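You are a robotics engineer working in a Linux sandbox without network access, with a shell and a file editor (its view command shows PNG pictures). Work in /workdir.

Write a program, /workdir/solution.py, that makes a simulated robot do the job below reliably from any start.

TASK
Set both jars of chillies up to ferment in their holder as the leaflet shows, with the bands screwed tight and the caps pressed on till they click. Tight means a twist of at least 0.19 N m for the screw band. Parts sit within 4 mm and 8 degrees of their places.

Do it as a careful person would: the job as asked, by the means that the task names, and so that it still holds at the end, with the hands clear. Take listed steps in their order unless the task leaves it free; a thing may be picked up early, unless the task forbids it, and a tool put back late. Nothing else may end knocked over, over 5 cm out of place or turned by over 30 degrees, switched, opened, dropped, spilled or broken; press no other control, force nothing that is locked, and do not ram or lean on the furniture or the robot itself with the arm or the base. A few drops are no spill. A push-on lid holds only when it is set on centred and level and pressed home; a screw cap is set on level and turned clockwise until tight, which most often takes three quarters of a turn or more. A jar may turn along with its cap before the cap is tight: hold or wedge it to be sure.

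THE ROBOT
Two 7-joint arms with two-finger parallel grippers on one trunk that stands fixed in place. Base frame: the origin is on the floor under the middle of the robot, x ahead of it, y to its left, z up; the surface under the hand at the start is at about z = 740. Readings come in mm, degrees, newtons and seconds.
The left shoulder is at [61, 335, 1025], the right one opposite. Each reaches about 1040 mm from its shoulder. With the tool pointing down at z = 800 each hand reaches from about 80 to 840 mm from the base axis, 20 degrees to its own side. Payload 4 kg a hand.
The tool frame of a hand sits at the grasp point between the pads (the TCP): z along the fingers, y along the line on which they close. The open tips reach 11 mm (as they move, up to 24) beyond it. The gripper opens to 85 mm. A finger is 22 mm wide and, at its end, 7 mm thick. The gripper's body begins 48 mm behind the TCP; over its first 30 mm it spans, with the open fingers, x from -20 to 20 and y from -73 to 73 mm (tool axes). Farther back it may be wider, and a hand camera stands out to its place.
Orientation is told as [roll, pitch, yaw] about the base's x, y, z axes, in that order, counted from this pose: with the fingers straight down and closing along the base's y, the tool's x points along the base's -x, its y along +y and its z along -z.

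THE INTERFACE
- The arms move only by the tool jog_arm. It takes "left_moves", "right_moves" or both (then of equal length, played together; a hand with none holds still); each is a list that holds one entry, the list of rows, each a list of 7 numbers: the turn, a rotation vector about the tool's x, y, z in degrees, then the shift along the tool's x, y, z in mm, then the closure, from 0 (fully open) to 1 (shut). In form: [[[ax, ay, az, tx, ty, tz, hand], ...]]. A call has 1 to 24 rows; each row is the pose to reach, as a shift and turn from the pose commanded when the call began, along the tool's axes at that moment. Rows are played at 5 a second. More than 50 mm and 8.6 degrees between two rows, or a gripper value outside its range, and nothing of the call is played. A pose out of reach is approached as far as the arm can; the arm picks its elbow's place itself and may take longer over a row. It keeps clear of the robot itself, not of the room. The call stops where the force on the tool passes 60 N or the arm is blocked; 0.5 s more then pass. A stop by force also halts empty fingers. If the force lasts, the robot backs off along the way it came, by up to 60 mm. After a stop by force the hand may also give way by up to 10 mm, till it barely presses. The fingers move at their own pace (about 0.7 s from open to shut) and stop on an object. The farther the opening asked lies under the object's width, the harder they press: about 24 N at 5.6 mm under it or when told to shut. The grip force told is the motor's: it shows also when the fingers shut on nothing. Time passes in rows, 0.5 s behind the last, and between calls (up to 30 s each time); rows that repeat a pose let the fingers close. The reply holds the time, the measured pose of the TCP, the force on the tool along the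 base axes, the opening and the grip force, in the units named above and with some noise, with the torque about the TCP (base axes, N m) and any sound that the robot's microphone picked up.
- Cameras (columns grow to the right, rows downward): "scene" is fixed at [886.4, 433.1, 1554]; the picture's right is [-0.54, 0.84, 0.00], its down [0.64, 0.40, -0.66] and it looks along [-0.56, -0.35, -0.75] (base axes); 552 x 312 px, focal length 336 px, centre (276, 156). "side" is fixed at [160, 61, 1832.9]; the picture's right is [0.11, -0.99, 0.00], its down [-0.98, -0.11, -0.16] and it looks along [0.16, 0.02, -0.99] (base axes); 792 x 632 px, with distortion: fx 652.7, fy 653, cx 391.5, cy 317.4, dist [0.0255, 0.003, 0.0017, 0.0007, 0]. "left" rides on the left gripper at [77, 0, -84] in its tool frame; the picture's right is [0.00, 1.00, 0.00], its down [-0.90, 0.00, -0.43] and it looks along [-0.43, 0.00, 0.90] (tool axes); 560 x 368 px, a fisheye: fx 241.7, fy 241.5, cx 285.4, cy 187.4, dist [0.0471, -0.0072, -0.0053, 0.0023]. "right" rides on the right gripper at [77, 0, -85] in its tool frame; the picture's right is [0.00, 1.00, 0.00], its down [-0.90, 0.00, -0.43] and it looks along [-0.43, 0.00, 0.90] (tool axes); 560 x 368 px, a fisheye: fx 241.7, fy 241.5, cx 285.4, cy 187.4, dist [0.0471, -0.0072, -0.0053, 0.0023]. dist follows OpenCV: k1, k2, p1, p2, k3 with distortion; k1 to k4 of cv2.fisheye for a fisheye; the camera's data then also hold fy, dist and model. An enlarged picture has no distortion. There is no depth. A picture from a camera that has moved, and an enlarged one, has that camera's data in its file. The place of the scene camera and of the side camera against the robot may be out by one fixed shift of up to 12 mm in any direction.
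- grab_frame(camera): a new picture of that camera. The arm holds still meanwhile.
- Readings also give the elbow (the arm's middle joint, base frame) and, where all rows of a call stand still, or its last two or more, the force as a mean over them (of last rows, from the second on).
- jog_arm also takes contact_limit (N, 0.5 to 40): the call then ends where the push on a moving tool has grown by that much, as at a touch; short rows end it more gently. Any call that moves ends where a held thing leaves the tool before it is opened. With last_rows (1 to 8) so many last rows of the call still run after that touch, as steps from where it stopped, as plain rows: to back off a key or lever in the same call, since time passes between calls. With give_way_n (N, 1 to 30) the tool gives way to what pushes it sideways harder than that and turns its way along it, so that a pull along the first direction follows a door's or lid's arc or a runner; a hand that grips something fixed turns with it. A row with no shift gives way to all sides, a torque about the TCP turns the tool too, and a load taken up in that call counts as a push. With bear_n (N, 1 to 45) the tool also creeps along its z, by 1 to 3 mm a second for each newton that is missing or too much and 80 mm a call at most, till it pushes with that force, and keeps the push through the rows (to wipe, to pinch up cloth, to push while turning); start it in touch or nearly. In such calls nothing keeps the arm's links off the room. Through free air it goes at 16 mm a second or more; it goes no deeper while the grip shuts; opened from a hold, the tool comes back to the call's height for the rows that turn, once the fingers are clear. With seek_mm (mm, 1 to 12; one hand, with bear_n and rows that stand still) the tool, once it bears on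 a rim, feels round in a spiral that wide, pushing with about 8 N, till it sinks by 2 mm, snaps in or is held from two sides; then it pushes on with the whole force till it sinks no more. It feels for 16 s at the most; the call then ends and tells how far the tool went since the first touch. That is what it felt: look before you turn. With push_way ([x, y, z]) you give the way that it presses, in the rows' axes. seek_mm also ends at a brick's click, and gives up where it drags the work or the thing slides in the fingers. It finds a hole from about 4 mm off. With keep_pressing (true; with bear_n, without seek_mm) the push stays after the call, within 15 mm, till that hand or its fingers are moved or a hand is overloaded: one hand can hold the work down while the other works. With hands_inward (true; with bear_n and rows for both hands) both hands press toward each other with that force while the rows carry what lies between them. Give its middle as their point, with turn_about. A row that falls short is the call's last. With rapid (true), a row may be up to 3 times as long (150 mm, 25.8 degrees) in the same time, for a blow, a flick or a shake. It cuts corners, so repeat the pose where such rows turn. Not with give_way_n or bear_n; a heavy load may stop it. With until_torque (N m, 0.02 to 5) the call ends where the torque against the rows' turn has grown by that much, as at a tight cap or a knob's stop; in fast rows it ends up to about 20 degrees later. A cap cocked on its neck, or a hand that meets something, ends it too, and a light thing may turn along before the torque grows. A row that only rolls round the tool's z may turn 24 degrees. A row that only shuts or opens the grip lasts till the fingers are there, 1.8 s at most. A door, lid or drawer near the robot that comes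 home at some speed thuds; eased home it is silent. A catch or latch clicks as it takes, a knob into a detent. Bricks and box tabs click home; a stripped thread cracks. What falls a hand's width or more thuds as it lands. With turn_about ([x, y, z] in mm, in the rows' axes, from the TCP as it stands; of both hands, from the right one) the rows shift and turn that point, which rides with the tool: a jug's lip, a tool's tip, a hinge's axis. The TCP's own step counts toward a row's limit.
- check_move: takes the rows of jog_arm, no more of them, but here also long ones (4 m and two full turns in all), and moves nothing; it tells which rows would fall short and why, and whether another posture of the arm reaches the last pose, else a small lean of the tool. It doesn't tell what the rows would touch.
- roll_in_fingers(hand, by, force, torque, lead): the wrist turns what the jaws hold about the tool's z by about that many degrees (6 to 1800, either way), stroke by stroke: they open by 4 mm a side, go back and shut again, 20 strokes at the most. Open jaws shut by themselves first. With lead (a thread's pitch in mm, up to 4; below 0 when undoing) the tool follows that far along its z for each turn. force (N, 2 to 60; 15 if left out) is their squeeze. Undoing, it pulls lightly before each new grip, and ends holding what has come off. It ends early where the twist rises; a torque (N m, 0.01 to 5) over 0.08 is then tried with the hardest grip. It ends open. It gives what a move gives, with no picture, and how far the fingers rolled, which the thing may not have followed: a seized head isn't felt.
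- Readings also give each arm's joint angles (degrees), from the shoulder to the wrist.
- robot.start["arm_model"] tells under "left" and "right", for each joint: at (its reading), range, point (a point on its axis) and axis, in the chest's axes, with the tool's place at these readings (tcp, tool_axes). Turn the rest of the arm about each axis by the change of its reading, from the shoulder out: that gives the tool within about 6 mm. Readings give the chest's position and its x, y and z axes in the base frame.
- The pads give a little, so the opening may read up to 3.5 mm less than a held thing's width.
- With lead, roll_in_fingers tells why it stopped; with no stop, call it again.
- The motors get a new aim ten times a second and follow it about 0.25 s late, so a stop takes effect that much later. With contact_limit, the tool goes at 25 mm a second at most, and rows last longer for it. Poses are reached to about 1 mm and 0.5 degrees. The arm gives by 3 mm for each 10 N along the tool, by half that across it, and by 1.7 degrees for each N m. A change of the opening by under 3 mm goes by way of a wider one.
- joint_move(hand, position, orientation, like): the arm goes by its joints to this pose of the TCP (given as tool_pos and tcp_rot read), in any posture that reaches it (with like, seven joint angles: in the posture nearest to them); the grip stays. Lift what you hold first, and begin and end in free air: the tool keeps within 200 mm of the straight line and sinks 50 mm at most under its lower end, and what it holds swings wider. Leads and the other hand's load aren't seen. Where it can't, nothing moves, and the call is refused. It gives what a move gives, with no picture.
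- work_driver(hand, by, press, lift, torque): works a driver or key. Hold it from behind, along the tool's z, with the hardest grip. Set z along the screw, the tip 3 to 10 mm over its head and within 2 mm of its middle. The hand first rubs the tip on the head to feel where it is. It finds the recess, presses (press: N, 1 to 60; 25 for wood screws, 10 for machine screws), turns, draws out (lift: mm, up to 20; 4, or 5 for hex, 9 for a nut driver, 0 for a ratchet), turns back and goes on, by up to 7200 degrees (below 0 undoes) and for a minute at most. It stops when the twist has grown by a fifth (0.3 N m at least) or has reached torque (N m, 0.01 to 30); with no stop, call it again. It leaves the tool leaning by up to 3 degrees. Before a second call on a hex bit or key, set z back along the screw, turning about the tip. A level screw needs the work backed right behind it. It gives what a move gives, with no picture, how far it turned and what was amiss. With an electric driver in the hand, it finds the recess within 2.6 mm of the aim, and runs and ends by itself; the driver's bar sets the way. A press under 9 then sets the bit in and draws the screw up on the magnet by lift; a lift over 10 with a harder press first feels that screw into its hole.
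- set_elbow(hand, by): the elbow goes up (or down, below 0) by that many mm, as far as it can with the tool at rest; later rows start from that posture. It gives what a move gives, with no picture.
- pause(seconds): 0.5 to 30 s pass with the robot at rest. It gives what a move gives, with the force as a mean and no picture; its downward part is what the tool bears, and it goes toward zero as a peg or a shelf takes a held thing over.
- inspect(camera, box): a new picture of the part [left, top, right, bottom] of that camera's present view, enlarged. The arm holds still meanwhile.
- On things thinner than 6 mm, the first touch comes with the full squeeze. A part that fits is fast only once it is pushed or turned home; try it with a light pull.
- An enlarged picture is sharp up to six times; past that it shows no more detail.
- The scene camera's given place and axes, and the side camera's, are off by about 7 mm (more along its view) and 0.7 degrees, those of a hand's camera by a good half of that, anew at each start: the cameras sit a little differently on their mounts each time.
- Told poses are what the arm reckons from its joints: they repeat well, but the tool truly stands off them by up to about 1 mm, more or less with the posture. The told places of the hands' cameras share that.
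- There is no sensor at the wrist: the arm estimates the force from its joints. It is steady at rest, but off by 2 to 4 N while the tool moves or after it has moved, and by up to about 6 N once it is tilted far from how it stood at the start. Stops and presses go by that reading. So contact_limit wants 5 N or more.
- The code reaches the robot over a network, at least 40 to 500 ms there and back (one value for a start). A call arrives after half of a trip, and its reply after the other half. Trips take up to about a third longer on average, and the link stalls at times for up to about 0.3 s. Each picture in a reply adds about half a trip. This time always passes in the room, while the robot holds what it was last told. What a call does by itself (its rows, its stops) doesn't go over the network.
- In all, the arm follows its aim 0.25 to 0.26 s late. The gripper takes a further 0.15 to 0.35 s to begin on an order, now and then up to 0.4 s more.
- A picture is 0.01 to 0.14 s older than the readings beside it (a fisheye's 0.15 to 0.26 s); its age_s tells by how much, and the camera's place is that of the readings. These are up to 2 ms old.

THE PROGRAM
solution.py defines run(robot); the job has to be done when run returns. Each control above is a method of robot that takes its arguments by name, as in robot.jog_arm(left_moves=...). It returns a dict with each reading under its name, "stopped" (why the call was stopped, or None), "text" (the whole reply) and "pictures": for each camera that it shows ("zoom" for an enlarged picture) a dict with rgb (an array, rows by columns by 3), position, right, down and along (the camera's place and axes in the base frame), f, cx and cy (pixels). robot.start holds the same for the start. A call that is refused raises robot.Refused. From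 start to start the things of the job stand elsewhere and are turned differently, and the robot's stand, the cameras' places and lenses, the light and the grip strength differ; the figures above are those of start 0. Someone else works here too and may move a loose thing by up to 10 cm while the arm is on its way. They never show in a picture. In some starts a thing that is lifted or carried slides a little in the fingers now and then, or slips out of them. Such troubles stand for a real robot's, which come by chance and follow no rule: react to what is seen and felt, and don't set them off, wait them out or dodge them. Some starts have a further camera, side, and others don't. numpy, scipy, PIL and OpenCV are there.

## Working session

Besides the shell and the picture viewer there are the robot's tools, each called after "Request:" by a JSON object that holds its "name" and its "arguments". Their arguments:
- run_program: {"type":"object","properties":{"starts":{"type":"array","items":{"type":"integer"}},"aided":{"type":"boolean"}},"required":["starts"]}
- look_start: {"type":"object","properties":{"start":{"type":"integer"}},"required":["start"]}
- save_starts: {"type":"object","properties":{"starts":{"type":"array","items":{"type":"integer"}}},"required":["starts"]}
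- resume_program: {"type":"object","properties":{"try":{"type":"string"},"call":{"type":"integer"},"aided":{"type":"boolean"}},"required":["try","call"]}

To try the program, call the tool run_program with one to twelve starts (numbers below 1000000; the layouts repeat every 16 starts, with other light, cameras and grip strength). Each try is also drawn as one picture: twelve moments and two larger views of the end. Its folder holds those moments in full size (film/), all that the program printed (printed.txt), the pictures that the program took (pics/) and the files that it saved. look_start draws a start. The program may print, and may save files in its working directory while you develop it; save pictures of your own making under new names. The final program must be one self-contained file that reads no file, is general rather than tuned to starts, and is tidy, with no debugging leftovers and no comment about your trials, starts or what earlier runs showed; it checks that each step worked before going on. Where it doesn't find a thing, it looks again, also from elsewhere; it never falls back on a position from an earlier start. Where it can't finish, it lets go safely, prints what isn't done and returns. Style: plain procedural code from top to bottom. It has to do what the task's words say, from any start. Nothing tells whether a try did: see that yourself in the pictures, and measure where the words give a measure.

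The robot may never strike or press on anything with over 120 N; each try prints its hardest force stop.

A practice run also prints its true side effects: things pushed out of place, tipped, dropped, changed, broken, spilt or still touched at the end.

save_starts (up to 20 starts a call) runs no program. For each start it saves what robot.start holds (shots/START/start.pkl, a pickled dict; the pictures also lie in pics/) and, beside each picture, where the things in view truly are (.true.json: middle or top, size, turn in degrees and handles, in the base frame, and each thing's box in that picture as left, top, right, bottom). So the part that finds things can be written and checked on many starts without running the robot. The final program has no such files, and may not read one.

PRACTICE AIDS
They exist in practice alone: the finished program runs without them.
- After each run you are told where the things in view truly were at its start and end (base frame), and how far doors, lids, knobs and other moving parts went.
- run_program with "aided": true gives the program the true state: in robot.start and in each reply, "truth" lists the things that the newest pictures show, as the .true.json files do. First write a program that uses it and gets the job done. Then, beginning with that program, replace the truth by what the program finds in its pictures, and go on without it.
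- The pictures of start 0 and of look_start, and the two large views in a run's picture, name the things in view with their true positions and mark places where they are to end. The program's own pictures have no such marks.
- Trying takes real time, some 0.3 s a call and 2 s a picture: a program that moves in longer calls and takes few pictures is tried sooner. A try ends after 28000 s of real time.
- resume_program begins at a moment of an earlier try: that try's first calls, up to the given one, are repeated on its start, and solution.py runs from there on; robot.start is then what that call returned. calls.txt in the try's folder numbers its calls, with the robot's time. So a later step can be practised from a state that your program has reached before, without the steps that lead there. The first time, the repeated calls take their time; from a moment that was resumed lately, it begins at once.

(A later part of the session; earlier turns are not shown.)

```bash
cd /workdir && cat dev/a_head.py && cat dev/d_task.py | head -420
```

```text
"""Sets two jars of chillies up to ferment, as the leaflet shows.

All lengths are mm and all angles degrees, in the robot's base frame. Every part is a body of
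revolution: its pose is the centre of its foot (pos) and the direction from foot to top (axis).
"""
import cv2
import numpy as np
from scipy.optimize import least_squares
from scipy.spatial import cKDTree
from scipy.spatial.transform import Rotation

UP = np.array([0.0, 0.0, 1.0])
TABLE_Z, BOARD_Z, HOLDER_Z, POCKET_FLOOR_Z = 740.0, 750.0, 780.0, 762.0
HOLDER_HALF, POCKET_OFFSET, POCKET_RADIUS = (45.0, 105.0), 55.0, 30.0
# Scores of a fit: what will do for a part that is expected there, and what makes sure of one that is not.
GOOD_SCORE = .42
SURE_SCORES = {'red jar': .42, 'green jar': .42, 'weight': .68, 'lid': .7,
               'band': .68, 'cup': .68, 'bell': .58, 'cap': .72, 'overturned': .77}

# Colours as ranges of log(R/G), log(B/G) and brightness in a white-balanced picture.
COLOURS = {
    'blue': ((-.32, -.13), (.15, .35), (.15, 9)),
    'pale': ((-.11, .08), (-.14, .13), (.42, 9)),
    'black': ((-.16, .10), (-.10, .20), (0, .40)),
    'gold': ((-.10, .16), (-.70, -.28), (.25, 9)),
    'yellow': ((.03, .30), (-9, -.48), (.25, 9)),
    'orange': ((.23, .90), (-9, .02), (.25, 9)),
    'red': ((.35, 9), (-.45, .25), (.10, 9)),
    'green': ((-9, -.13), (-9, .05), (.08, 9)),
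}

# profile: the outer contour (r, z); rings: circular edges (r, z); walls: cylinder sides (r, z0, z1);
# solids: what hides edges (r0, r1, z0, z1); skin: (colour, r, z); spot: the telling face (colour, r0, r1, z);
# grip: the width there and the fingertips' height; seat: the height of its foot over the pocket's floor.
JAR = dict(profile=[(27, 0), (29.1, 3), (29.1, 80), (24.5, 100)], walls=[], solids=[(0, 29.1, 0, 70)],
           rings=[(29.2, 30), (29.2, 46), (25.5, 70), (21.5, 100)], colour_inside=[1, -1, 1, 1],
           grip=(58, 45), seat=0)
SHAPES = {
    'red jar': dict(JAR, tint='red tint', skin=[('red', 29.2, 38), ('red', 12, 70)], spot=('red', 0, 17, 78)),
    'green jar': dict(JAR, tint='green tint', skin=[('green', 29.2, 38), ('green', 12, 70)], spot=('green', 0, 17, 78)),
    'weight': dict(profile=[(19.1, 0), (20.5, 1.4), (20.5, 9), (7, 9), (7, 26)], walls=[(7, 9, 25)],
                   rings=[(20.5, 9), (20.5, 1.4), (6, 26), (7, 9)], solids=[(0, 20.5, 1.4, 9), (0, 7, 9, 25)],
                   skin=[('pale', 17, 9), ('pale', 3, 26)], spot=('pale', 0, 18, 9), grip=(14, 16), seat=70),
    'lid': dict(profile=[(21, 0), (24.4, 6), (24.4, 9), (10, 9), (10, 24)], walls=[(10, 9, 24)],
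                rings=[(24.4, 9), (24.4, 6), (10, 24), (10, 9)], solids=[(0, 24.4, 6, 9), (0, 10, 9, 24)],
                skin=[('pale', 20, 9), ('black', 6, 24)], spot=('black', 0, 9, 18), grip=(20, 12), seat=94),
    'grommet': dict(profile=[(10, 9), (10, 24)], walls=[(10, 9, 24)], rings=[(10, 24), (10, 9)],
                    solids=[(0, 10, 9, 24)], skin=[('black', 7, 24)]),
    'band': dict(profile=[(28.3, 0), (27.9, 16)], walls=[],
                 rings=[(27.85, 16), (19.8, 16), (28.3, 0)], solids=[(19.8, 27.9, 0, 16)],
                 skin=[('gold', 22.5, 16), ('gold', 25.5, 16)], spot=('gold', 21, 27, 16), grip=(56, 3), seat=96),
    'cup': dict(profile=[(4.7, 0), (4.7, 14), (11.7, 14), (16, 18.3), (16, 66)], walls=[(16, 18, 66), (4.7, 0, 12)],
                rings=[(15.9, 66), (14, 66), (4.05, 61), (16, 18.3), (11.7, 14), (4.6, 0)],
                solids=[(14, 16, 18.3, 66), (0, 11.7, 14, 18.3)],
                skin=[('pale', 15, 66), ('pale', 2, 61), ('pale', 4.7, 6)], spot=('ridge', 13.5, 16.5, 66),
                grip=(32, 44), seat=103),
    'bell': dict(profile=[(10.9, 0), (10.9, 36)], walls=[(10.9, 2, 33)],
                 rings=[(9.6, 36), (10.9, 1)], solids=[(0, 10.9, 1, 33), (0, 9.6, 0, 36)],
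                 skin=[('yellow', 6, 36), ('yellow', 10.9, 26)], spot=('yellow', 0, 9, 28), grip=(22, 24), seat=130),
    'cap': dict(profile=[(19.5, 0), (19, 12)], walls=[],
                rings=[(18.95, 12), (19.5, 0)], solids=[(0, 19, 0, 12)],
                skin=[('orange', 8, 12), ('orange', 16, 12)], spot=('orange', 0, 17, 12), grip=(39, 3), seat=160),
}
# A weight or lid that has fallen over rests on its rim at one of these tilts, and shows its underside.
OVERTURNED = {
    'weight': dict(SHAPES['weight'], tilts=(128, 90), grip=(41, 5), rings=[(20.5, 9), (20.5, 1.4), (19.1, 0), (6, 26)],
                   skin=[('pale', 12, 0), ('pale', 20.5, 5), ('pale', 7, 20)]),
    'lid': dict(SHAPES['lid'], tilts=(134,), grip=(49, 7.5), skin=[('pale', 12, 6), ('pale', 20, 3)],
                rings=[(24.4, 9), (24.4, 6), (19.9, 0), (17.9, 0), (4.8, 6)],
                solids=[(0, 24.4, 6, 9), (0, 10, 9, 24), (17.9, 19.9, 0, 6)]),
}
ON_EACH_JAR = ['weight', 'lid', 'band', 'cup', 'bell', 'cap']


class Mishap(Exception):
    """A step did not go as meant."""


class Elsewhere(Mishap):
    """A part has come to lie somewhere else, through no fault of the grasp that was chosen."""


# ---------------------------------------------------------------- geometry

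def turn(vector):
    return Rotation.from_rotvec(vector, degrees=True).as_matrix()


def unit(v):
    return v / np.maximum(np.linalg.norm(v, axis=-1, keepdims=True), 1e-12)


def heading(angle):
    return np.array([np.cos(np.radians(angle)), np.sin(np.radians(angle)), 0.0])


def bearing(v):
    return np.degrees(np.arctan2(v[1], v[0]))


def angle_between(a, b):
    return np.degrees(np.arctan2(np.linalg.norm(np.cross(a, b)), np.dot(a, b)))


def lean_to(axis):
    """The rotation vector that tips the vertical onto this axis."""
    return unit(np.cross(UP, axis)) * angle_between(UP, axis)


def circle(r, z, n):
    """Points on a circle about the z axis, and their tangents."""
    a = (np.arange(n) + .5) * 2 * np.pi / n
    return np.c_[r * np.cos(a), r * np.sin(a), np.full(n, z)], np.c_[-np.sin(a), np.cos(a), np.zeros(n)]


def shape_of(part):
    return (OVERTURNED if part.get('overturned') else SHAPES)[part['kind']]


def height(kind):
    return SHAPES[kind]['profile'][-1][1]


def radius(kind):
    return max(r for r, _ in SHAPES[kind]['profile'])


def middle(part):
    return part['pos'] + part['axis'] * height(part['kind']) / 2


def top(part):
    return part['pos'] + part['axis'] * height(part['kind'])


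def tilt(part):
    return angle_between(UP, part['axis'])


def surface(part):
    """Points all over the outside of a part."""
    profile = np.array(SHAPES[part['kind']]['profile'], float)
    rings = np.vstack([np.linspace(a, b, int(np.linalg.norm(b - a) / 7) + 2) for a, b in zip(profile, profile[1:])])
    return np.vstack([circle(r, z, 24)[0] for r, z in rings]) @ turn(lean_to(part['axis'])).T + part['pos']



# ---------------------------------------------------------------- looking round

# Views of the board from either end: ahead of its middle, towards the hand's side, and the camera's side.
SURVEYS = [[(0, 100, 1), (0, 300, 1)], [(-90, 330, -1), (90, 150, -1)], [(70, 380, 1), (-70, 30, -1)]]


def high_views(arm):
    places = ((450, 100), (500, -80), (450, 280), (330, 60))
    return [pose_of([x, y * arm['sign'], 1100], -180 + 90 * arm['sign']) for x, y in places]


def find_holder(arm, poses):
    """Seeks the holder from one pose of the hand after another."""
    for pose in poses:
        move(arm, within_reach(arm, pose), step=30, hold=2, rough=True)
        pic = snapshot(arm, np.r_[pose[0] + 50, pose[1], HOLDER_Z], 400)
        if arm['held']:
            hide(pic, surface(carried(arm)))
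        holder = seek_holder(pic)
        if holder is not None:
            return holder
    raise Mishap('the holder is not to be seen')


def calibrate(arm, world):
    """Takes the camera's mounting error and its white from views of the holder."""
    views = [(-90, 330, 20), (-90, 225, 20), (-180, 225, 20), (-270, 225, 20), (-270, 330, 20)]
    centre, pics = on_holder(world['holder'], [0, 0, 0]), {}
    for view in sorted(views, key=lambda v: -arm['sign'] * possible_yaw(arm, centre, v[0])):
        pose = view_pose(arm, centre, *view)
        move(arm, pose if pics else raised(arm, pose, arm['goal'][2]), pose, hold=2, rough=True)
        pics[view] = snapshot(arm, centre, 125)
    mount, holder, quality = fit_holder(list(pics.values()), world['holder'], 24, mount_free=True)
    if quality < .4:
        raise Mishap("the holder's edges do not show")
    patch = on_holder(holder, circle(15, 0, 20)[0])[None]
    white = np.mean([np.median(sample(pic['image'], project(remounted(pic, mount), patch))[0], 0)
                     for pic in pics.values()], 0)
    arm.update(mount=mount, white=200 * white / white[1])
    world['holder'] = holder


def read_labels(arm, world):
    """The two stacks to be built, each with its side of the holder and its jar."""
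    front = on_holder(world['holder'], [-HOLDER_HALF[0], 0, -15])
    for length, slant in ((290, 28), (330, 38), (270, 20)):
        travel(arm, world, view_pose(arm, front, 0, length, slant))
        votes = red_side(snapshot(arm, front, 110), world['holder'])
        if abs(votes) > .1:
            side = np.sign(votes)
            return [dict(side=side * sign, jar=jar, parts=[], undone=[], clicked=False)
                    for sign, jar in ((1, 'red jar'), (-1, 'green jar'))]
    raise Mishap("the holder's labels cannot be read")


def still_loose(world):
    """How many parts of each kind are not yet in place."""
    placed = [part['kind'] for part in stacked(world)]
    counts = {'red jar': 1, 'green jar': 1, **dict.fromkeys(ON_EACH_JAR, 2)}
    return {kind: n - placed.count(kind) for kind, n in counts.items() if n > placed.count(kind)}


def of_kind(parts, kind):
    return [part for part in parts if part['kind'] == kind]


def lacking(world, kind):
    return len(of_kind(world['loose'], kind)) < still_loose(world).get(kind, 0)


def may_lie(world, kind):
    """Whether a part of this kind is to be sought on its side too; weights and lids lie so only after a fall."""
    return kind == 'cup' or kind in OVERTURNED and bool(stacked(world))


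def forget(world, part):
    world['loose'] = [other for other in world['loose'] if not overlap(other, part)]


def remember(world, part):
    """Lists a part as loose. If that makes one too many, a near one was moved here or the least clear is not real."""
    forget(world, part)
    world['loose'].append(part)
    world['fixtures'] = world['fixtures'][beside(world['fixtures'], part, 6) | (world['fixtures'][:, 3] > 5)]
    same = of_kind(world['loose'], part['kind'])
    if len(same) > still_loose(world)[part['kind']]:
        forget(world, min(same, key=lambda other: other['score'] - (0 < distance(other, part) < 120)))


def sure_score(part):
    return SURE_SCORES['overturned' if part.get('overturned') else part['kind']]


def is_news(world, part, certainty):
    """Whether a fit is this sure, and no part that is known to be there explains it."""
    rivals = [other for other in world['loose'] if overlap(other, part)]
    return (part['score'] > certainty * sure_score(part)
            and all(part['score'] > other['score'] and part['kind'] != other['kind'] for other in rivals))


def measure(arm, world, guess):
    """An enlarged picture of the place where a part should be, and the part's best fit in it."""
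    kind, grid = guess['kind'], plan_grid(middle(guess), (45, 45), 1.5)
    pic = snapshot(arm, middle(guess), 26 + height(kind) / 2 + radius(kind) / 2)
    if not off_holder(world['holder'], guess['pos'], -10):
        return pic, fit([pic], guess, 4)
    found = [fit_on_ground(pic, world, guess)] + detect(pic, world, kind, grid)
    if may_lie(world, kind) and best_of(found)['score'] < .85:
        found += detect(pic, world, kind, grid, lying=True)
    return pic, best_of(found)


def look_round(arm, world, point, half):
    """Seeks parts around a point that are not known to be there, and makes sure of each in an enlarged picture."""
    pic, grid = snapshot(arm, point, 400), plan_grid(point, half, 2)
    guesses = [guess for kind in still_loose(world) for guess in detect(pic, world, kind, grid)]
    for kind in still_loose(world):
        if may_lie(world, kind) and lacking(world, kind):
            guesses += detect(pic, world, kind, grid, lying=True)
    for guess in sorted(guesses, key=lambda guess: -guess['score']):
        if is_news(world, guess, .8 if lacking(world, guess['kind']) else 1.15):
            seen = measure(arm, world, guess)[1]
            if is_news(world, seen, 1):
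                remember(world, seen)


def go_to_view(arm, world, view):
    """Takes the camera high over the board; returns the point that it looks at."""
    ahead, aside, camera_side = view
    point = on_holder(world['holder'], [ahead - 50, arm['sign'] * aside, -25])
    if arm['goal'][2] < 1000:
        move(arm, raised(arm, arm['goal'], 1000), rough=True)
    arm['opening'] = 85
    move(arm, view_pose(arm, point, -90 * arm['sign'] * camera_side, 420, 13), hold=2, rough=True)
    return point


def survey(arms, world, kinds):
    """Looks over the board, from one viewpoint after another, till all parts of these kinds are found."""
    for views in SURVEYS:
        for arm in sorted(arms, key=lambda arm: arm['parked']):
            for view in views:
                if not any(lacking(world, kind) for kind in kinds):
                    return
                make_way(arms, arm)
                look_round(arm, world, go_to_view(arm, world, view), (320, 230))


def get_bearings(arms):
    """Calibrates both cameras, and finds the holder, the board, the leaflet and the parts."""
    make_way(arms, arms[0])
    holder, pics = find_holder(arms[0], high_views(arms[0])), []
    world = dict(holder=holder, fixtures=np.empty((0, 4)), loose=[], stacks=[], failed=[])
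    for arm in arms:
        make_way(arms, arm)
        calibrate(arm, world)
        world['stacks'] = world['stacks'] or read_labels(arm, world)
        pics += [snapshot(arm, go_to_view(arm, world, view), 400) for view in SURVEYS[0]]
    grid = plan_grid(world['holder'], (360, 560), 2)
    world.update(board=find_board(pics, grid), leaflet=find_leaflet(pics, grid, world['holder']))
    survey(arms, world, still_loose(world))
    world['fixtures'] = find_fixtures(pics, grid, world)
    return world


# ---------------------------------------------------------------- taking a part

def grasp_options(arm, part):
    """Poses (cost, pose) that put the pads on either side of the part, whatever stands in the way."""
    (width, level), slope = shape_of(part)['grip'], tilt(part)
    if part.get('overturned'):
        holds, pitches = [(level, 8), (level, 4)], {slope - lean: .04 * (50 - lean) for lean in (50, 40, 30, 15)}
    elif slope > 60:
        holds = [(share * height(part['kind']), sink) for sink in (8, 4) for share in (.8, .62)]
        pitches = {pitch: .04 * pitch for pitch in (40, 50, 60, 75, 90)}
    else:
        holds, pitches = [(level, 0), (level, -3)], {0: 0, 10: 1.5, 20: 3}
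        pitches.update({pitch: .04 * pitch for pitch in (slope / 2, slope) if slope > 5})
    for spin in bearing(part['axis']) * (slope > 5) + np.arange(0, 360, 90 if slope > 60 else 15):
        for pitch in {sign * p for p in pitches for sign in (-1, 1)}:
            frame = turn(lean_to(part['axis'])) @ turn(spin * UP) @ DOWN @ turn([0, pitch, 0])
            for rank, (level, sink) in enumerate(holds):
                pos = part['pos'] + level * part['axis'] - (fingertip(width) - sink) * frame[:, 2]
                pose = pose_from(pos, frame, easy_yaw(arm, pos))
                lean, twist = np.linalg.norm(pose[4:]), abs(pose[3] - easy_yaw(arm, pos))
                if lean < 52 and twist < YAW_RANGE:
                    yield .6 * rank + pitches[abs(pitch)] + .01 * lean + .002 * abs(pose[3] - arm['goal'][3]), pose


def backed_off(pose, part, gap):
    """The grasp drawn back along the fingers till their tips are this far from the part."""
    along = frame_of(pose)[:, 2]
    depth = ((surface(part) - pose[:3]) @ along).min()
    return shifted(pose, (depth - gap - fingertip(shape_of(part)['grip'][0])) * along)


def hover_pose(arm, pose, part):
    return raised(arm, backed_off(pose, part, 45), 858)


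def plan_grasp(arm, world, part):
    """The best grasp that is clear and in reach, and the opening for it; None if there is none."""
    width, cloud = shape_of(part)['grip'][0], obstacles(world, but=part)
    floor = plan_grid(middle(part), (100, 100), 4).reshape(-1, 3)
    floor[:, 2] = ground(world['board'] + [0, 0, 2], floor)
    cloud = np.vstack([cloud[np.hypot(*(cloud[:, :2] - part['pos'][:2]).T) < 260], with_margin(floor, 1.5)])
    options = []
    for cost, pose in grasp_options(arm, part):
        effort = strain(arm, world, shifted(pose, 10 * UP))
        if effort < 1:
            cost += 2 * effort + sum(2 for other in world['failed'] if np.abs(pose - other).max() < 20)
            for extra, penalty in ((18, 0), (8, 1)):
                share = min(room(cloud, pose, width + extra, width), 1)
                if share > .1:
                    options.append((cost + penalty + 6 * (1 - share), pose, width + extra))
    refused = []
    for _, pose, opening in sorted(options, key=lambda option: option[0]):
        if len(refused) < 14 and all(np.abs(pose - other)[3:].max() > 4 for other in refused):
            if reachable(arm, route(arm, world, hover_pose(arm, pose, part)) + [pose]):
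                return pose, opening
            refused.append(pose)
    return None


def grounded(world, part):
    """A part that stands flat on the ground, with its height and axis made exact."""
    if tilt(part) < 4 and abs(hover_gap(world['board'], part)) < 4:
        part = dict(part, axis=UP)
        return dict(part, pos=part['pos'] - hover_gap(world['board'], part) * UP)
    return part


def look_closely(arm, world, part):
    """Notes what stands around a part now, and returns a picture of the part and its pose in it."""
    pic, seen = measure(arm, world, part)
    forget(world, part)
    needed = max(GOOD_SCORE, .8 * sure_score(seen) * off_holder(world['holder'], part['pos'], -10))
    there = seen['score'] > needed and (distance(seen, part) < 12 or is_news(world, seen, 1))
    if there:
        seen = fit([pic], seen, 1.3, (30, 3, 10))
        remember(world, dict(seen, score=1))
    look_round(arm, world, middle(part), (140, 140))
    if not there:
        raise Elsewhere(f"the {part['kind']} is not where it was")
    return pic, seen


def flipped(part):
    return dict(part, pos=top(part), axis=-part['axis'])


def closed_end(arm, world, bell):
    """The way a lying bell's closed end points: its open end shows dark."""
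    brightness = []
    for guess in (bell, flipped(bell)):
        travel(arm, world, view_pose(arm, guess['pos'], bearing(guess['axis']), 220, 27))
        pic = snapshot(arm, middle(guess), 45)
        guess = fit([pic], slide(pic, guess, 6), 3, (30, 3, 5))
        end, side = (circle(2.5, 0, 12)[0] @ turn(lean_to(guess['axis'])).T + centre
                     for centre in (guess['pos'] + 3 * UP, middle(guess) + 8 * UP))
        values = sample(pic['image'][..., 0], project(pic, np.array([end, side]))).mean(1)
        brightness.append(values[0] / max(values[1], .01))
    return bell['axis'] * (1 if brightness[0] < brightness[1] else -1)


def approach(arm, world, part):
    """Hovers over a part till it is measured from where it will be taken; returns the picture, part and grasp."""
    pic, way = None, None
    for looks in range(4):
        if part['kind'] == 'bell' and tilt(part) > 60:
            way = closed_end(arm, world, part) if way is None else way
            part = part if part['axis'] @ way > 0 else flipped(part)
        grasp = plan_grasp(arm, world, grounded(world, part))
        if grasp:
            arm.update(grasp=grasp[0], opening=min(grasp[1], 85))
            hover = hover_pose(arm, grasp[0], part)
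        elif pic:
            break
        else:
            hover = view_pose(arm, top(part), arm['goal'][3], 220, 22)
        arrived = pic and np.abs(hover - arm['goal']).max() < 12
        if not arrived:
            travel(arm, world, hover)
        if arrived or looks == 3:
            return pic, part, grasp[0]
        pic, part = look_closely(arm, world, part)
    raise Mishap(f"no clear grasp of the {part['kind']} was found")


def take(arm, world, part):
    kind = part['kind']
    first_pic, part, grasp = approach(arm, world, part)
    planned = grounded(world, part)
    move(arm, backed_off(grasp, part, 12), step=25, hold=2)
    pic = snapshot(arm, middle(part), 20 + height(kind) / 2 + radius(kind) / 2)
    part = grounded(world, fit([first_pic, pic], part, 2, (30, 3, 10)))
    if fit([pic], part, 1.3)['edges'] < .3:
        raise Elsewhere(f'the {kind} has been moved')
    width, level = shape_of(part)['grip']
    grasp = shifted(grasp, part['pos'] - planned['pos'] + level * (part['axis'] - planned['axis']))
    move(arm, backed_off(grasp, part, 8), grasp, step=5, contact_limit=8)
    if np.linalg.norm((arm['pose'] - grasp)[:3]) > 3:
        raise Mishap(f'the fingers met something beside the {kind}')
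    opening = arm['opening']
    set_fingers(arm, 0)
    if abs(arm['width'] + .7 - width) > 3.5:
        set_fingers(arm, opening)
        raise Mishap(f'the fingers did not close on the {kind}')
    held = in_hand(arm, part)
    arm['held'] = dict(held, pos=held['pos'] - [0, (held['pos'] + level * held['axis'])[1], 0])
    forget(world, part)
    move(arm, shifted(arm['goal'], 30 * UP), step=15)


# ---------------------------------------------------------------- putting it in place

# The parts that are let down loose into a mouth, and how far off its middle they may stay.
LET_DOWN, PLAY = ('weight', 'bell'), 1.5


def pocket(world, stack):
    return on_holder(world['holder'], [0, stack['side'] * POCKET_OFFSET, POCKET_FLOOR_Z - HOLDER_Z])


def seated(kind, place, level):
    return dict(kind=kind, pos=np.r_[place[:2], level], axis=UP)


def stack_top(stack):
    return max([HOLDER_Z] + [top(part)[2] for part in stack['parts']])


def measure_held(arm):
    """Looks at how the part lies in the fingers, where it may have slid or tipped."""
    part, frame = carried(arm), frame_of(arm['pose'])
    pic = snapshot(arm, middle(part), 20 + height(part['kind']) / 2 + radius(part['kind']) / 2)
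    pads = part['pos'] + shape_of(part)['grip'][1] * part['axis']
    best = fit([pic], part, 2, (10, 3, 1.5))
    for slid, tipped in [(s, t) for t in (0, -8, 8, -16, 16) for s in (0, 4, 8)] * int(best['edges'] < .75):
        tip = turn(tipped * frame[:, 1])
        guess = dict(part, pos=pads + tip @ (part['pos'] - pads) - slid * UP, axis=tip @ part['axis'])
        guess = fit([pic], slide(pic, guess, 4.5), 3, (10, 10, 10))
        best = guess if guess['edges'] > best['edges'] + .05 else best
    if best['edges'] > .5:
        arm['held'] = in_hand(arm, best)


def holder_stayed(arm, world, stack):
    """Fits the holder anew, seen past the held part. If it has been shifted, it is sought and the stacks follow."""
    before = world['holder']
    pic = snapshot(arm, on_holder(before, [0, stack['side'] * 30, 0]), 130)
    for part in [carried(arm)] + stacked(world):
        hide(pic, surface(part))
    _, holder, quality = fit_holder([pic], before, 10)
    if quality < .85:
        holder = find_holder(arm, [arm['goal'], shifted(arm['goal'], [-40, 0, 110])] + high_views(arm))
    world['holder'] = holder
    if np.abs(holder - before).max() < 3:
        return True
    for each in world['stacks']:
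        each['parts'] = [seated(part['kind'], pocket(world, each), part['pos'][2]) for part in each['parts']]
    return False


def sight_target(arm, world, stack):
    """The middle (x, y) of what is to take the held part; None if the holder has been shifted."""
    below = {'band': 'lid', 'cup': 'lid', 'bell': 'cup', 'cap': 'cup'}.get(arm['held']['kind'])
    if below:
        part = of_kind(stack['parts'], below)[0]
        pic = snapshot(arm, top(part), 40)
        hide(pic, surface(carried(arm)))
        seen = fit([pic], dict(part, kind='grommet') if below == 'lid' else part, 3, (30, .5, 1))
        if seen['score'] > GOOD_SCORE:
            return top(seen)[:2]
    if not holder_stayed(arm, world, stack):
        return None
    return top(part)[:2] if below == 'cup' else pocket(world, stack)[:2]


def free_spots(world):
    """Spots all over the board, and how far each is from the nearest thing."""
    spots = plan_grid(world['holder'], (200, 360), 10).reshape(-1, 3) + BOARD_Z * UP
    spots = spots[(spots[:, :2] @ world['board'][:, :2].T - world['board'][:, 2]).max(1) < -35]
    return spots, cKDTree(obstacles(world)[:, :2]).query(spots[:, :2])[0]


def spot_by_pocket(arm, world, stack):
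    """A spot on the near side of the pocket, such that a jar on its way there and on is over little but the board."""
    things, spots = cKDTree(obstacles(world)[:, :2]), free_spots(world)[0]
    spots, cost = spots[spots[:, 0] < world['holder'][0] + 20], 0
    for end, weight in ((carried(arm)['pos'], .03), (pocket(world, stack), .3)):
        over_things = things.query(np.linspace(end, spots, 20)[..., :2])[0] < radius(stack['jar']) + 5
        cost += np.hypot(*(spots - end)[:, :2].T) * (weight + over_things.mean(0))
    cost += 1000 * ((things.query(spots[:, :2])[0] < radius(stack['jar']) + 12) | (span(arm, spots) > 660))
    return spots[np.argmin(cost + 1000 * (np.hypot(*(spots - pocket(world, stack))[:, :2].T) > 130))]


def bring_near(arm, world, stack):
    """Takes the held part to where the camera sees past it to its place; a jar goes low and round the other parts."""
    near = pocket(world, stack) - [38, 0, 0]
    if arm['held']['kind'] == stack['jar']:
        near = spot_by_pocket(arm, world, stack)
        travel(arm, world, within_reach(arm, pose_of([near[0], near[1], arm['goal'][2]], -180)))
    view = pose_of([near[0], near[1], 0], -180)
    lowest = min(surface(carried(arm, view))[:, 2].min(), -fingertip(arm['width']))
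    travel(arm, world, within_reach(arm, shifted(view, (stack_top(stack) + 38 - lowest) * UP)))


def upright_pose(arm, foot, yaw):
    """The hand's pose that stands the held part upright with its foot here; an overturned one goes most of the way."""
    pose = pose_of([0, 0, 0], yaw)
    lean = -lean_to(carried(arm, pose)['axis'])
    pose[4:] = unit(lean) * min(np.linalg.norm(lean), 40) if arm['held'].get('overturned') else lean
    part = carried(arm, pose)
    return shifted(pose, foot - [*part['pos'][:2], surface(part)[:, 2].min()])


def placing_yaw(arm, world, foot):
    """A yaw at which the hand, leaning as the held part needs, is clear and in reach."""
```

```bash
cd /workdir && sed -n '420,900p' dev/d_task.py
```

```text
    """A yaw at which the hand, leaning as the held part needs, is clear and in reach."""
    if np.linalg.norm(upright_pose(arm, foot, 0)[4:]) < 10:
        return arm['goal'][3]
    cloud, easy, options = obstacles(world), easy_yaw(arm, foot), []
    for yaw in easy + np.arange(-180, 181, 20):
        pose = upright_pose(arm, foot + 8 * UP, yaw)
        share, effort = min(room(cloud, pose, arm['width'] + 14, arm['width']), 1), strain(arm, world, pose)
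        if share > .2 and effort < 1:
            stretch = abs(np.linalg.norm(wrist_offset(arm, pose)) - 520)
            options.append((stretch + .5 * abs(yaw - easy) + 200 * effort - 400 * share, pose))
    for _, pose in sorted(options, key=lambda option: option[0]):
        if reachable(arm, route(arm, world, pose) + [shifted(pose, -25 * UP)]):
            return pose[3]
    raise Mishap(f"the {arm['held']['kind']} cannot be turned upright")


def release_height(arm, stack, yaw):
    """How low the held part's foot is to go: to its seat, or till the fingers near the mouth it drops into."""
    kind = arm['held']['kind']
    seat = POCKET_FLOOR_Z + SHAPES[kind]['seat']
    if kind not in LET_DOWN:
        return seat
    pose = upright_pose(arm, np.zeros(3), yaw)
    lowest = min((pose[:3] + frame_of(pose) @ [x, 0, fingertip(arm['width'])])[2] for x in (-11, 11))
    return max(seat, stack_top(stack) + (-6 if kind == 'weight' else 3) - lowest)


def lower(arm, level):
    """Lowers the held part till its foot is at this level or it touches."""
    for limit in (6, 7):
        reply = move(arm, shifted(arm['goal'], (level - carried(arm)['pos'][2]) * UP), step=3, contact_limit=limit)
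        if not reply['stopped'] or carried(arm)['pos'][2] - level < 5:
            break


def pushing(arm, force, inwards=0.0):
    """Options of a move that presses down; aimed inwards, it makes up for the arm's bending outwards."""
    way = unit(-UP - inwards * heading(bearing(arm['pose'][:3] - arm['shoulder'])))
    return dict(bear_n=force, push_way=(way @ frame_of(arm['goal'])).tolist())


def press_till_click(arm, forces):
    for force in forces:
        move(arm, hold=3, **pushing(arm, force, .2))
        if arm['clicked']:
            return True
    return False


def let_go(arm):
    shape, arm['held'] = shape_of(arm['held']), None
    set_fingers(arm, shape['grip'][0] + (5 if shape is SHAPES['weight'] else 14))
    move(arm, shifted(arm['goal'], 35 * UP), step=12)


def insert(arm, stack, foot, yaw):
    """Lowers the held part onto the stack; True, with the part let go, if it went to its seat."""
    kind = arm['held']['kind']
    move(arm, upright_pose(arm, foot + 5 * UP, yaw), step=15)
    level, leeway = release_height(arm, stack, yaw), 8 if kind == stack['jar'] else 2.5
    arm['clicked'] = False
    lower(arm, level if kind in LET_DOWN else level - 3)
    if kind == 'cap':
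        stack['clicked'] = press_till_click(arm, (10, 19))
    elif kind not in LET_DOWN:
        for options in (dict(hold=9), dict(hold=2, seek_mm=3)):
            if carried(arm)['pos'][2] > level + leeway:
                move(arm, **options, **pushing(arm, 12))
    if kind == 'cap' or carried(arm)['pos'][2] < level + leeway:
        let_go(arm)
        return True
    move(arm, shifted(arm['goal'], 25 * UP), step=12)
    return False


def put(arm, world, stack):
    """Puts the held part onto the stack and lets go; returns where it should be now."""
    kind = arm['held']['kind']
    for nudge in ((0, 0), (0, 0), (0, 0), (1, 0), (-1, 0), (0, 1), (0, -1)):
        bring_near(arm, world, stack)
        measure_held(arm)
        target = sight_target(arm, world, stack)
        if target is None:
            continue
        foot = np.r_[target + nudge, stack_top(stack)]
        yaw = placing_yaw(arm, world, foot)
        travel(arm, world, upright_pose(arm, foot + 25 * UP, yaw))
        try:
            if not insert(arm, stack, foot, yaw):
                continue
        except Elsewhere as trouble:
            print(f"{stack['jar']}: {trouble}, right over its place")
            move(arm, shifted(arm['goal'], 35 * UP), step=12)
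        return seated(kind, foot, POCKET_FLOOR_Z + SHAPES[kind]['seat'])
    raise Mishap(f'the {kind} does not go into its place')


def set_down(arm, world, near=None):
    """Stands the held part on the free spot of the board that is nearest to a place, or else to the hand."""
    (spots, space), near = free_spots(world), arm['pose'][:3] if near is None else near
    crowding, stretch = np.maximum(85 - space, 0), np.maximum(span(arm, spots) - 630, 0)
    foot = spots[np.argmin(np.hypot(*(spots - near)[:, :2].T) + 20 * (crowding + stretch))]
    yaw = placing_yaw(arm, world, foot + 10 * UP)
    travel(arm, world, upright_pose(arm, foot + 25 * UP, yaw))
    measure_held(arm)
    move(arm, upright_pose(arm, foot + 10 * UP, yaw), step=10)
    lower(arm, BOARD_Z - 3)
    remember(world, dict(seated(arm['held']['kind'], carried(arm)['pos'], BOARD_Z), score=1))
    let_go(arm)


def put_back(arm, world):
    """Lays the held part down where and as it was taken."""
    travel(arm, world, shifted(arm['grasp'], 25 * UP))
    move(arm, arm['grasp'], step=3, contact_limit=6)
    remember(world, dict(carried(arm), score=1))
    let_go(arm)


def look_at_placed(arm, world, part):
    """The best fit of a part that was just put in place; if it does not show, it is sought from other sides."""
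    best = dict(part, score=0)
    for yaw, slant in ((arm['goal'][3], 22), (-100, 28), (-260, 28)):
        travel(arm, world, view_pose(arm, top(part), yaw, 185 if part['kind'] == 'weight' else 165, slant))
        pic = snapshot(arm, middle(part), 22 + height(part['kind']) / 2 + radius(part['kind']) / 2)
        jar = 'jar' in part['kind']
        guesses = [fit([pic], part, 3, (30, .1, .2) if jar else (30, 3, 4))]
        if guesses[0]['score'] < .9 and not jar:
            guesses += [fit([pic], slide(pic, dict(part, pos=part['pos'] + z * UP), 9), 4) for z in (0, 5, 10)]
        best = best_of([best] + guesses)
        if best['score'] > GOOD_SCORE:
            break
    return best


def sits_right(part, meant):
    shift = part['pos'] - meant['pos']
    return np.hypot(*shift[:2]) < 4 and abs(shift[2]) < 3.5 and tilt(part) < 7


# ---------------------------------------------------------------- bands and caps

BAND_SCREWED_DOWN = 89.5
# The push (N) on the band's top and the twist (N m) that ends the turn, try by try; 0.19 N m count as tight.
TIGHTENINGS = [(32, .3), (38, .35), (38, .3), (42, .27), (42, .25), (42, .25)]


def roll(arm, by, swing=15, **options):
    return move(arm, arm['goal'] + pose_of([0, 0, 0], by), swing=swing, **options)


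def screw_down(arm, band, strokes):
    """Turns the band by its side, in strokes of 255 degrees; two bring it nearly to its seat."""
    width, level = SHAPES['band']['grip']
    yaw, arm['opening'] = easy_yaw(arm, band['pos']) + 127, width + 16
    for stroke in range(strokes):
        foot = np.r_[band['pos'][:2], max(band['pos'][2] - 2.9 * stroke, POCKET_FLOOR_Z + BAND_SCREWED_DOWN)]
        grasp = pose_of(foot + (level + fingertip(width)) * UP, yaw)
        move(arm, shifted(np.r_[grasp[:3], arm['goal'][3], 0, 0, 0], 25 * UP), step=20)
        roll(arm, yaw - arm['goal'][3])
        move(arm, grasp, step=8, hold=1)
        set_fingers(arm, 0)
        if abs(arm['width'] - width) > 4:
            set_fingers(arm, width + 16)
            raise Mishap('the fingers did not close on the band')
        roll(arm, -255, swing=11, bear_n=8)
        set_fingers(arm, width + 16)
    move(arm, shifted(arm['goal'], 35 * UP), step=12)


def touch_top(arm, point, opening, yaw, pitch=0):
    """Sets the fingertips onto a point from above; with the hand pitched, only their lower edge."""
    arm['opening'] = opening
    pose = pose_of(point, yaw, pitch * heading(yaw + 90))
    pose = shifted(pose, frame_of(pose) @ [11 * np.sign(pitch), 0, -fingertip(opening)])
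    move(arm, shifted(np.r_[pose[:3], arm['goal'][3:]], 30 * UP), shifted(pose, 30 * UP), hold=2)
    move(arm, shifted(pose, 8 * UP), step=10)
    move(arm, shifted(pose, -4 * UP), step=3, contact_limit=6)


def lift_off(arm, inwards):
    move(arm, hold=2, **pushing(arm, 3, inwards))
    move(arm, shifted(arm['goal'], 35 * UP), step=10)


def tighten(arm, band):
    """Turns the band by its top, pressing so hard that the jar is wedged on the pocket's floor.

    Returns True when the twist has ended the turn twice running, or more often if the band has hardly turned.
    """
    stops, turned = 0, 0
    for force, twist in TIGHTENINGS:
        by = max(95 - turned, 30)
        yaw = easy_yaw(arm, band['pos']) + by / 2
        touch_top(arm, top(band), 36, yaw)
        move(arm, hold=3, **pushing(arm, force, .4))
        reply = roll(arm, -by, swing=4, until_torque=twist, **pushing(arm, force, .4))
        turned += yaw - arm['pose'][3]
        lift_off(arm, .4)
        stops = stops + 1 if 'torque' in (reply['stopped'] or '') else 0
        if stops >= (2 if turned > 50 else 4):
            return True
    return False


def draw_to_middle(arm, part, meant):
    """Draws a weight or a bell to the middle of the mouth that it lies in, with the fingertips pressed onto it."""
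    shift = (meant['pos'] - part['pos']) * [1, 1, 0]
    if part['kind'] == 'bell':
        touch_top(arm, top(part) + shift / 2, 0, -180, pitch=30)
    else:
        touch_top(arm, top(part), 0, arm['goal'][3])
    move(arm, hold=2, **pushing(arm, 6))
    move(arm, shifted(arm['goal'], shift), step=1, hold=2, **pushing(arm, 6))
    lift_off(arm, 0)


def press_home(arm, cap):
    arm['clicked'] = False
    touch_top(arm, top(cap), 10, arm['goal'][3])
    clicked = press_till_click(arm, (20, 32))
    lift_off(arm, .2)
    return clicked


# ---------------------------------------------------------------- the job

def ranked_arms(arms, part, place):
    """The arms that reach the part, first the one that has least to stretch to it and to its place."""
    able = [arm for arm in arms if span(arm, part['pos']) < 700] or arms
    return sorted(able, key=lambda arm: max(span(arm, part['pos']), span(arm, place), 520) + 20 * arm['parked'])


def fetch_and_put(arms, arm, world, stack, part):
    """One try at bringing a loose part onto the stack."""
    kind, place = part['kind'], pocket(world, stack)
    take(arm, world, part)
    if arm['held'].get('overturned'):
        set_down(arm, world)
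        raise Elsewhere(f'the {kind} had fallen over and is stood up on the board')
    if span(arm, place) > 680:
        set_down(arm, world, place)
        raise Elsewhere(f'the {kind} is handed over by way of the board')
    meant = put(arm, world, stack)
    seen = look_at_placed(arm, world, meant)
    if seen['score'] < GOOD_SCORE:
        survey(arms, world, [kind])
        make_way(arms, arm)
        if not lacking(world, kind):
            raise Mishap(f'the {kind} fell beside its place')
        stack['undone'].append(f'the {kind} could not be seen in its place')
        seen = meant
    elif kind == 'cap' and not stack['clicked'] and tilt(seen) < 10:
        stack['clicked'] = press_home(arm, seen)
        seen = look_at_placed(arm, world, meant)
    elif kind in LET_DOWN:
        for _ in range(3):
            if distance(seen, meant) > PLAY and top(seen)[2] < stack_top(stack):
                draw_to_middle(arm, seen, meant)
                seen = look_at_placed(arm, world, meant)
    if not sits_right(seen, meant):
        if kind not in LET_DOWN or top(seen)[2] > stack_top(stack) + 3:
            remember(world, dict(seen, score=1))
            raise Mishap(f'the {kind} sits askew')
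        stack['undone'].append(f'the {kind} lies off the middle')
    stack['parts'].append(seated(kind, seen['pos'], meant['pos'][2]))


def recover(arm, world):
    """Gets the hand free after a mishap; what it holds is stood on the board, put back, or let down where it is."""
    for way_out in (set_down, put_back, set_down):
        try:
            move(arm, raised(arm, arm['goal'], min(arm['goal'][2] + 40, 1000)), step=15, rough=True)
            if arm['held']:
                way_out(arm, world)
            return
        except (Mishap, arm['robot'].Refused) as trouble:
            print(f'While getting clear: {trouble}')
    if arm['held']:
        lower(arm, TABLE_Z)
        let_go(arm)


def add_part(arms, world, stack, kind):
    """Brings the next part onto a stack, trying again after a mishap; returns the arm that did it, or None."""
    world['failed'] = []
    for _ in range(12):
        arm = min(arms, key=lambda arm: arm['parked'])
        try:
            survey(arms, world, [kind])
            parts = sorted(of_kind(world['loose'], kind), key=lambda part: -stack['side'] * part['pos'][1])
            parts = [part for part in parts if part['pos'][2] > BOARD_Z + 10 and tilt(part) < 60] or parts
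            choices = [(arm, part) for part in parts for arm in ranked_arms(arms, part, pocket(world, stack))]
            if not choices:
                return None
            arm, part = choices[len(world['failed']) // 2 % len(choices)]
            make_way(arms, arm)
            fetch_and_put(arms, arm, world, stack, part)
            return arm
        except (Mishap, arm['robot'].Refused) as trouble:
            print(f"{stack['jar']}: {trouble}")
            if not isinstance(trouble, Elsewhere):
                world['failed'].append(arm['grasp'])
            recover(arm, world)
    return None


def close_band(arm, world, stack):
    """Screws the stack's band down and tight; True if it is."""
    band = stack['parts'][-1]
    meant = seated('band', band['pos'], POCKET_FLOOR_Z + BAND_SCREWED_DOWN)
    for strokes in (2, 1, 1):
        try:
            screw_down(arm, band, strokes)
            seen = look_at_placed(arm, world, meant)
            band = dict(seen, axis=UP) if seen['score'] > GOOD_SCORE else meant
            if sits_right(seen, meant) and tighten(arm, band):
                stack['parts'][-1] = seated('band', band['pos'], meant['pos'][2])
                return True
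        except (Mishap, arm['robot'].Refused) as trouble:
            print(f"{stack['jar']}: {trouble}")
            recover(arm, world)
    return False


def assemble(arms, world):
    """Works through the leaflet's steps, each for both jars; returns what is left undone."""
    stacks = sorted(world['stacks'], key=lambda stack: stack['side'])
    for step in ['jar'] + ON_EACH_JAR:
        for stack in list(stacks):
            arm = add_part(arms, world, stack, stack['jar'] if step == 'jar' else step)
            if arm is None:
                stack['undone'].append(f'the {step} and all after it are not in place')
                stacks = [other for other in stacks if other is not stack]
            elif step == 'band' and not close_band(arm, world, stack):
                stack['undone'].append('the band may not be tight')
            elif step == 'cap' and not stack['clicked']:
                stack['undone'].append('the cap was not heard to click')
        stacks.reverse()
    return [f"{stack['jar']}: {what}" for stack in world['stacks'] for what in stack['undone']]


def run(robot):
    arms = [new_arm(robot, 'left'), new_arm(robot, 'right')]
    try:
        undone = assemble(arms, get_bearings(arms))
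    except (Mishap, robot.Refused) as trouble:
        undone = [f'the jars are not set up: {trouble}']
    for arm in arms:
        try:
            park(arm)
        except (Mishap, robot.Refused) as trouble:
            print(f'While getting clear: {trouble}')
    print('Not done: ' + '; '.join(undone) if undone else 'Both jars are set up.')
```

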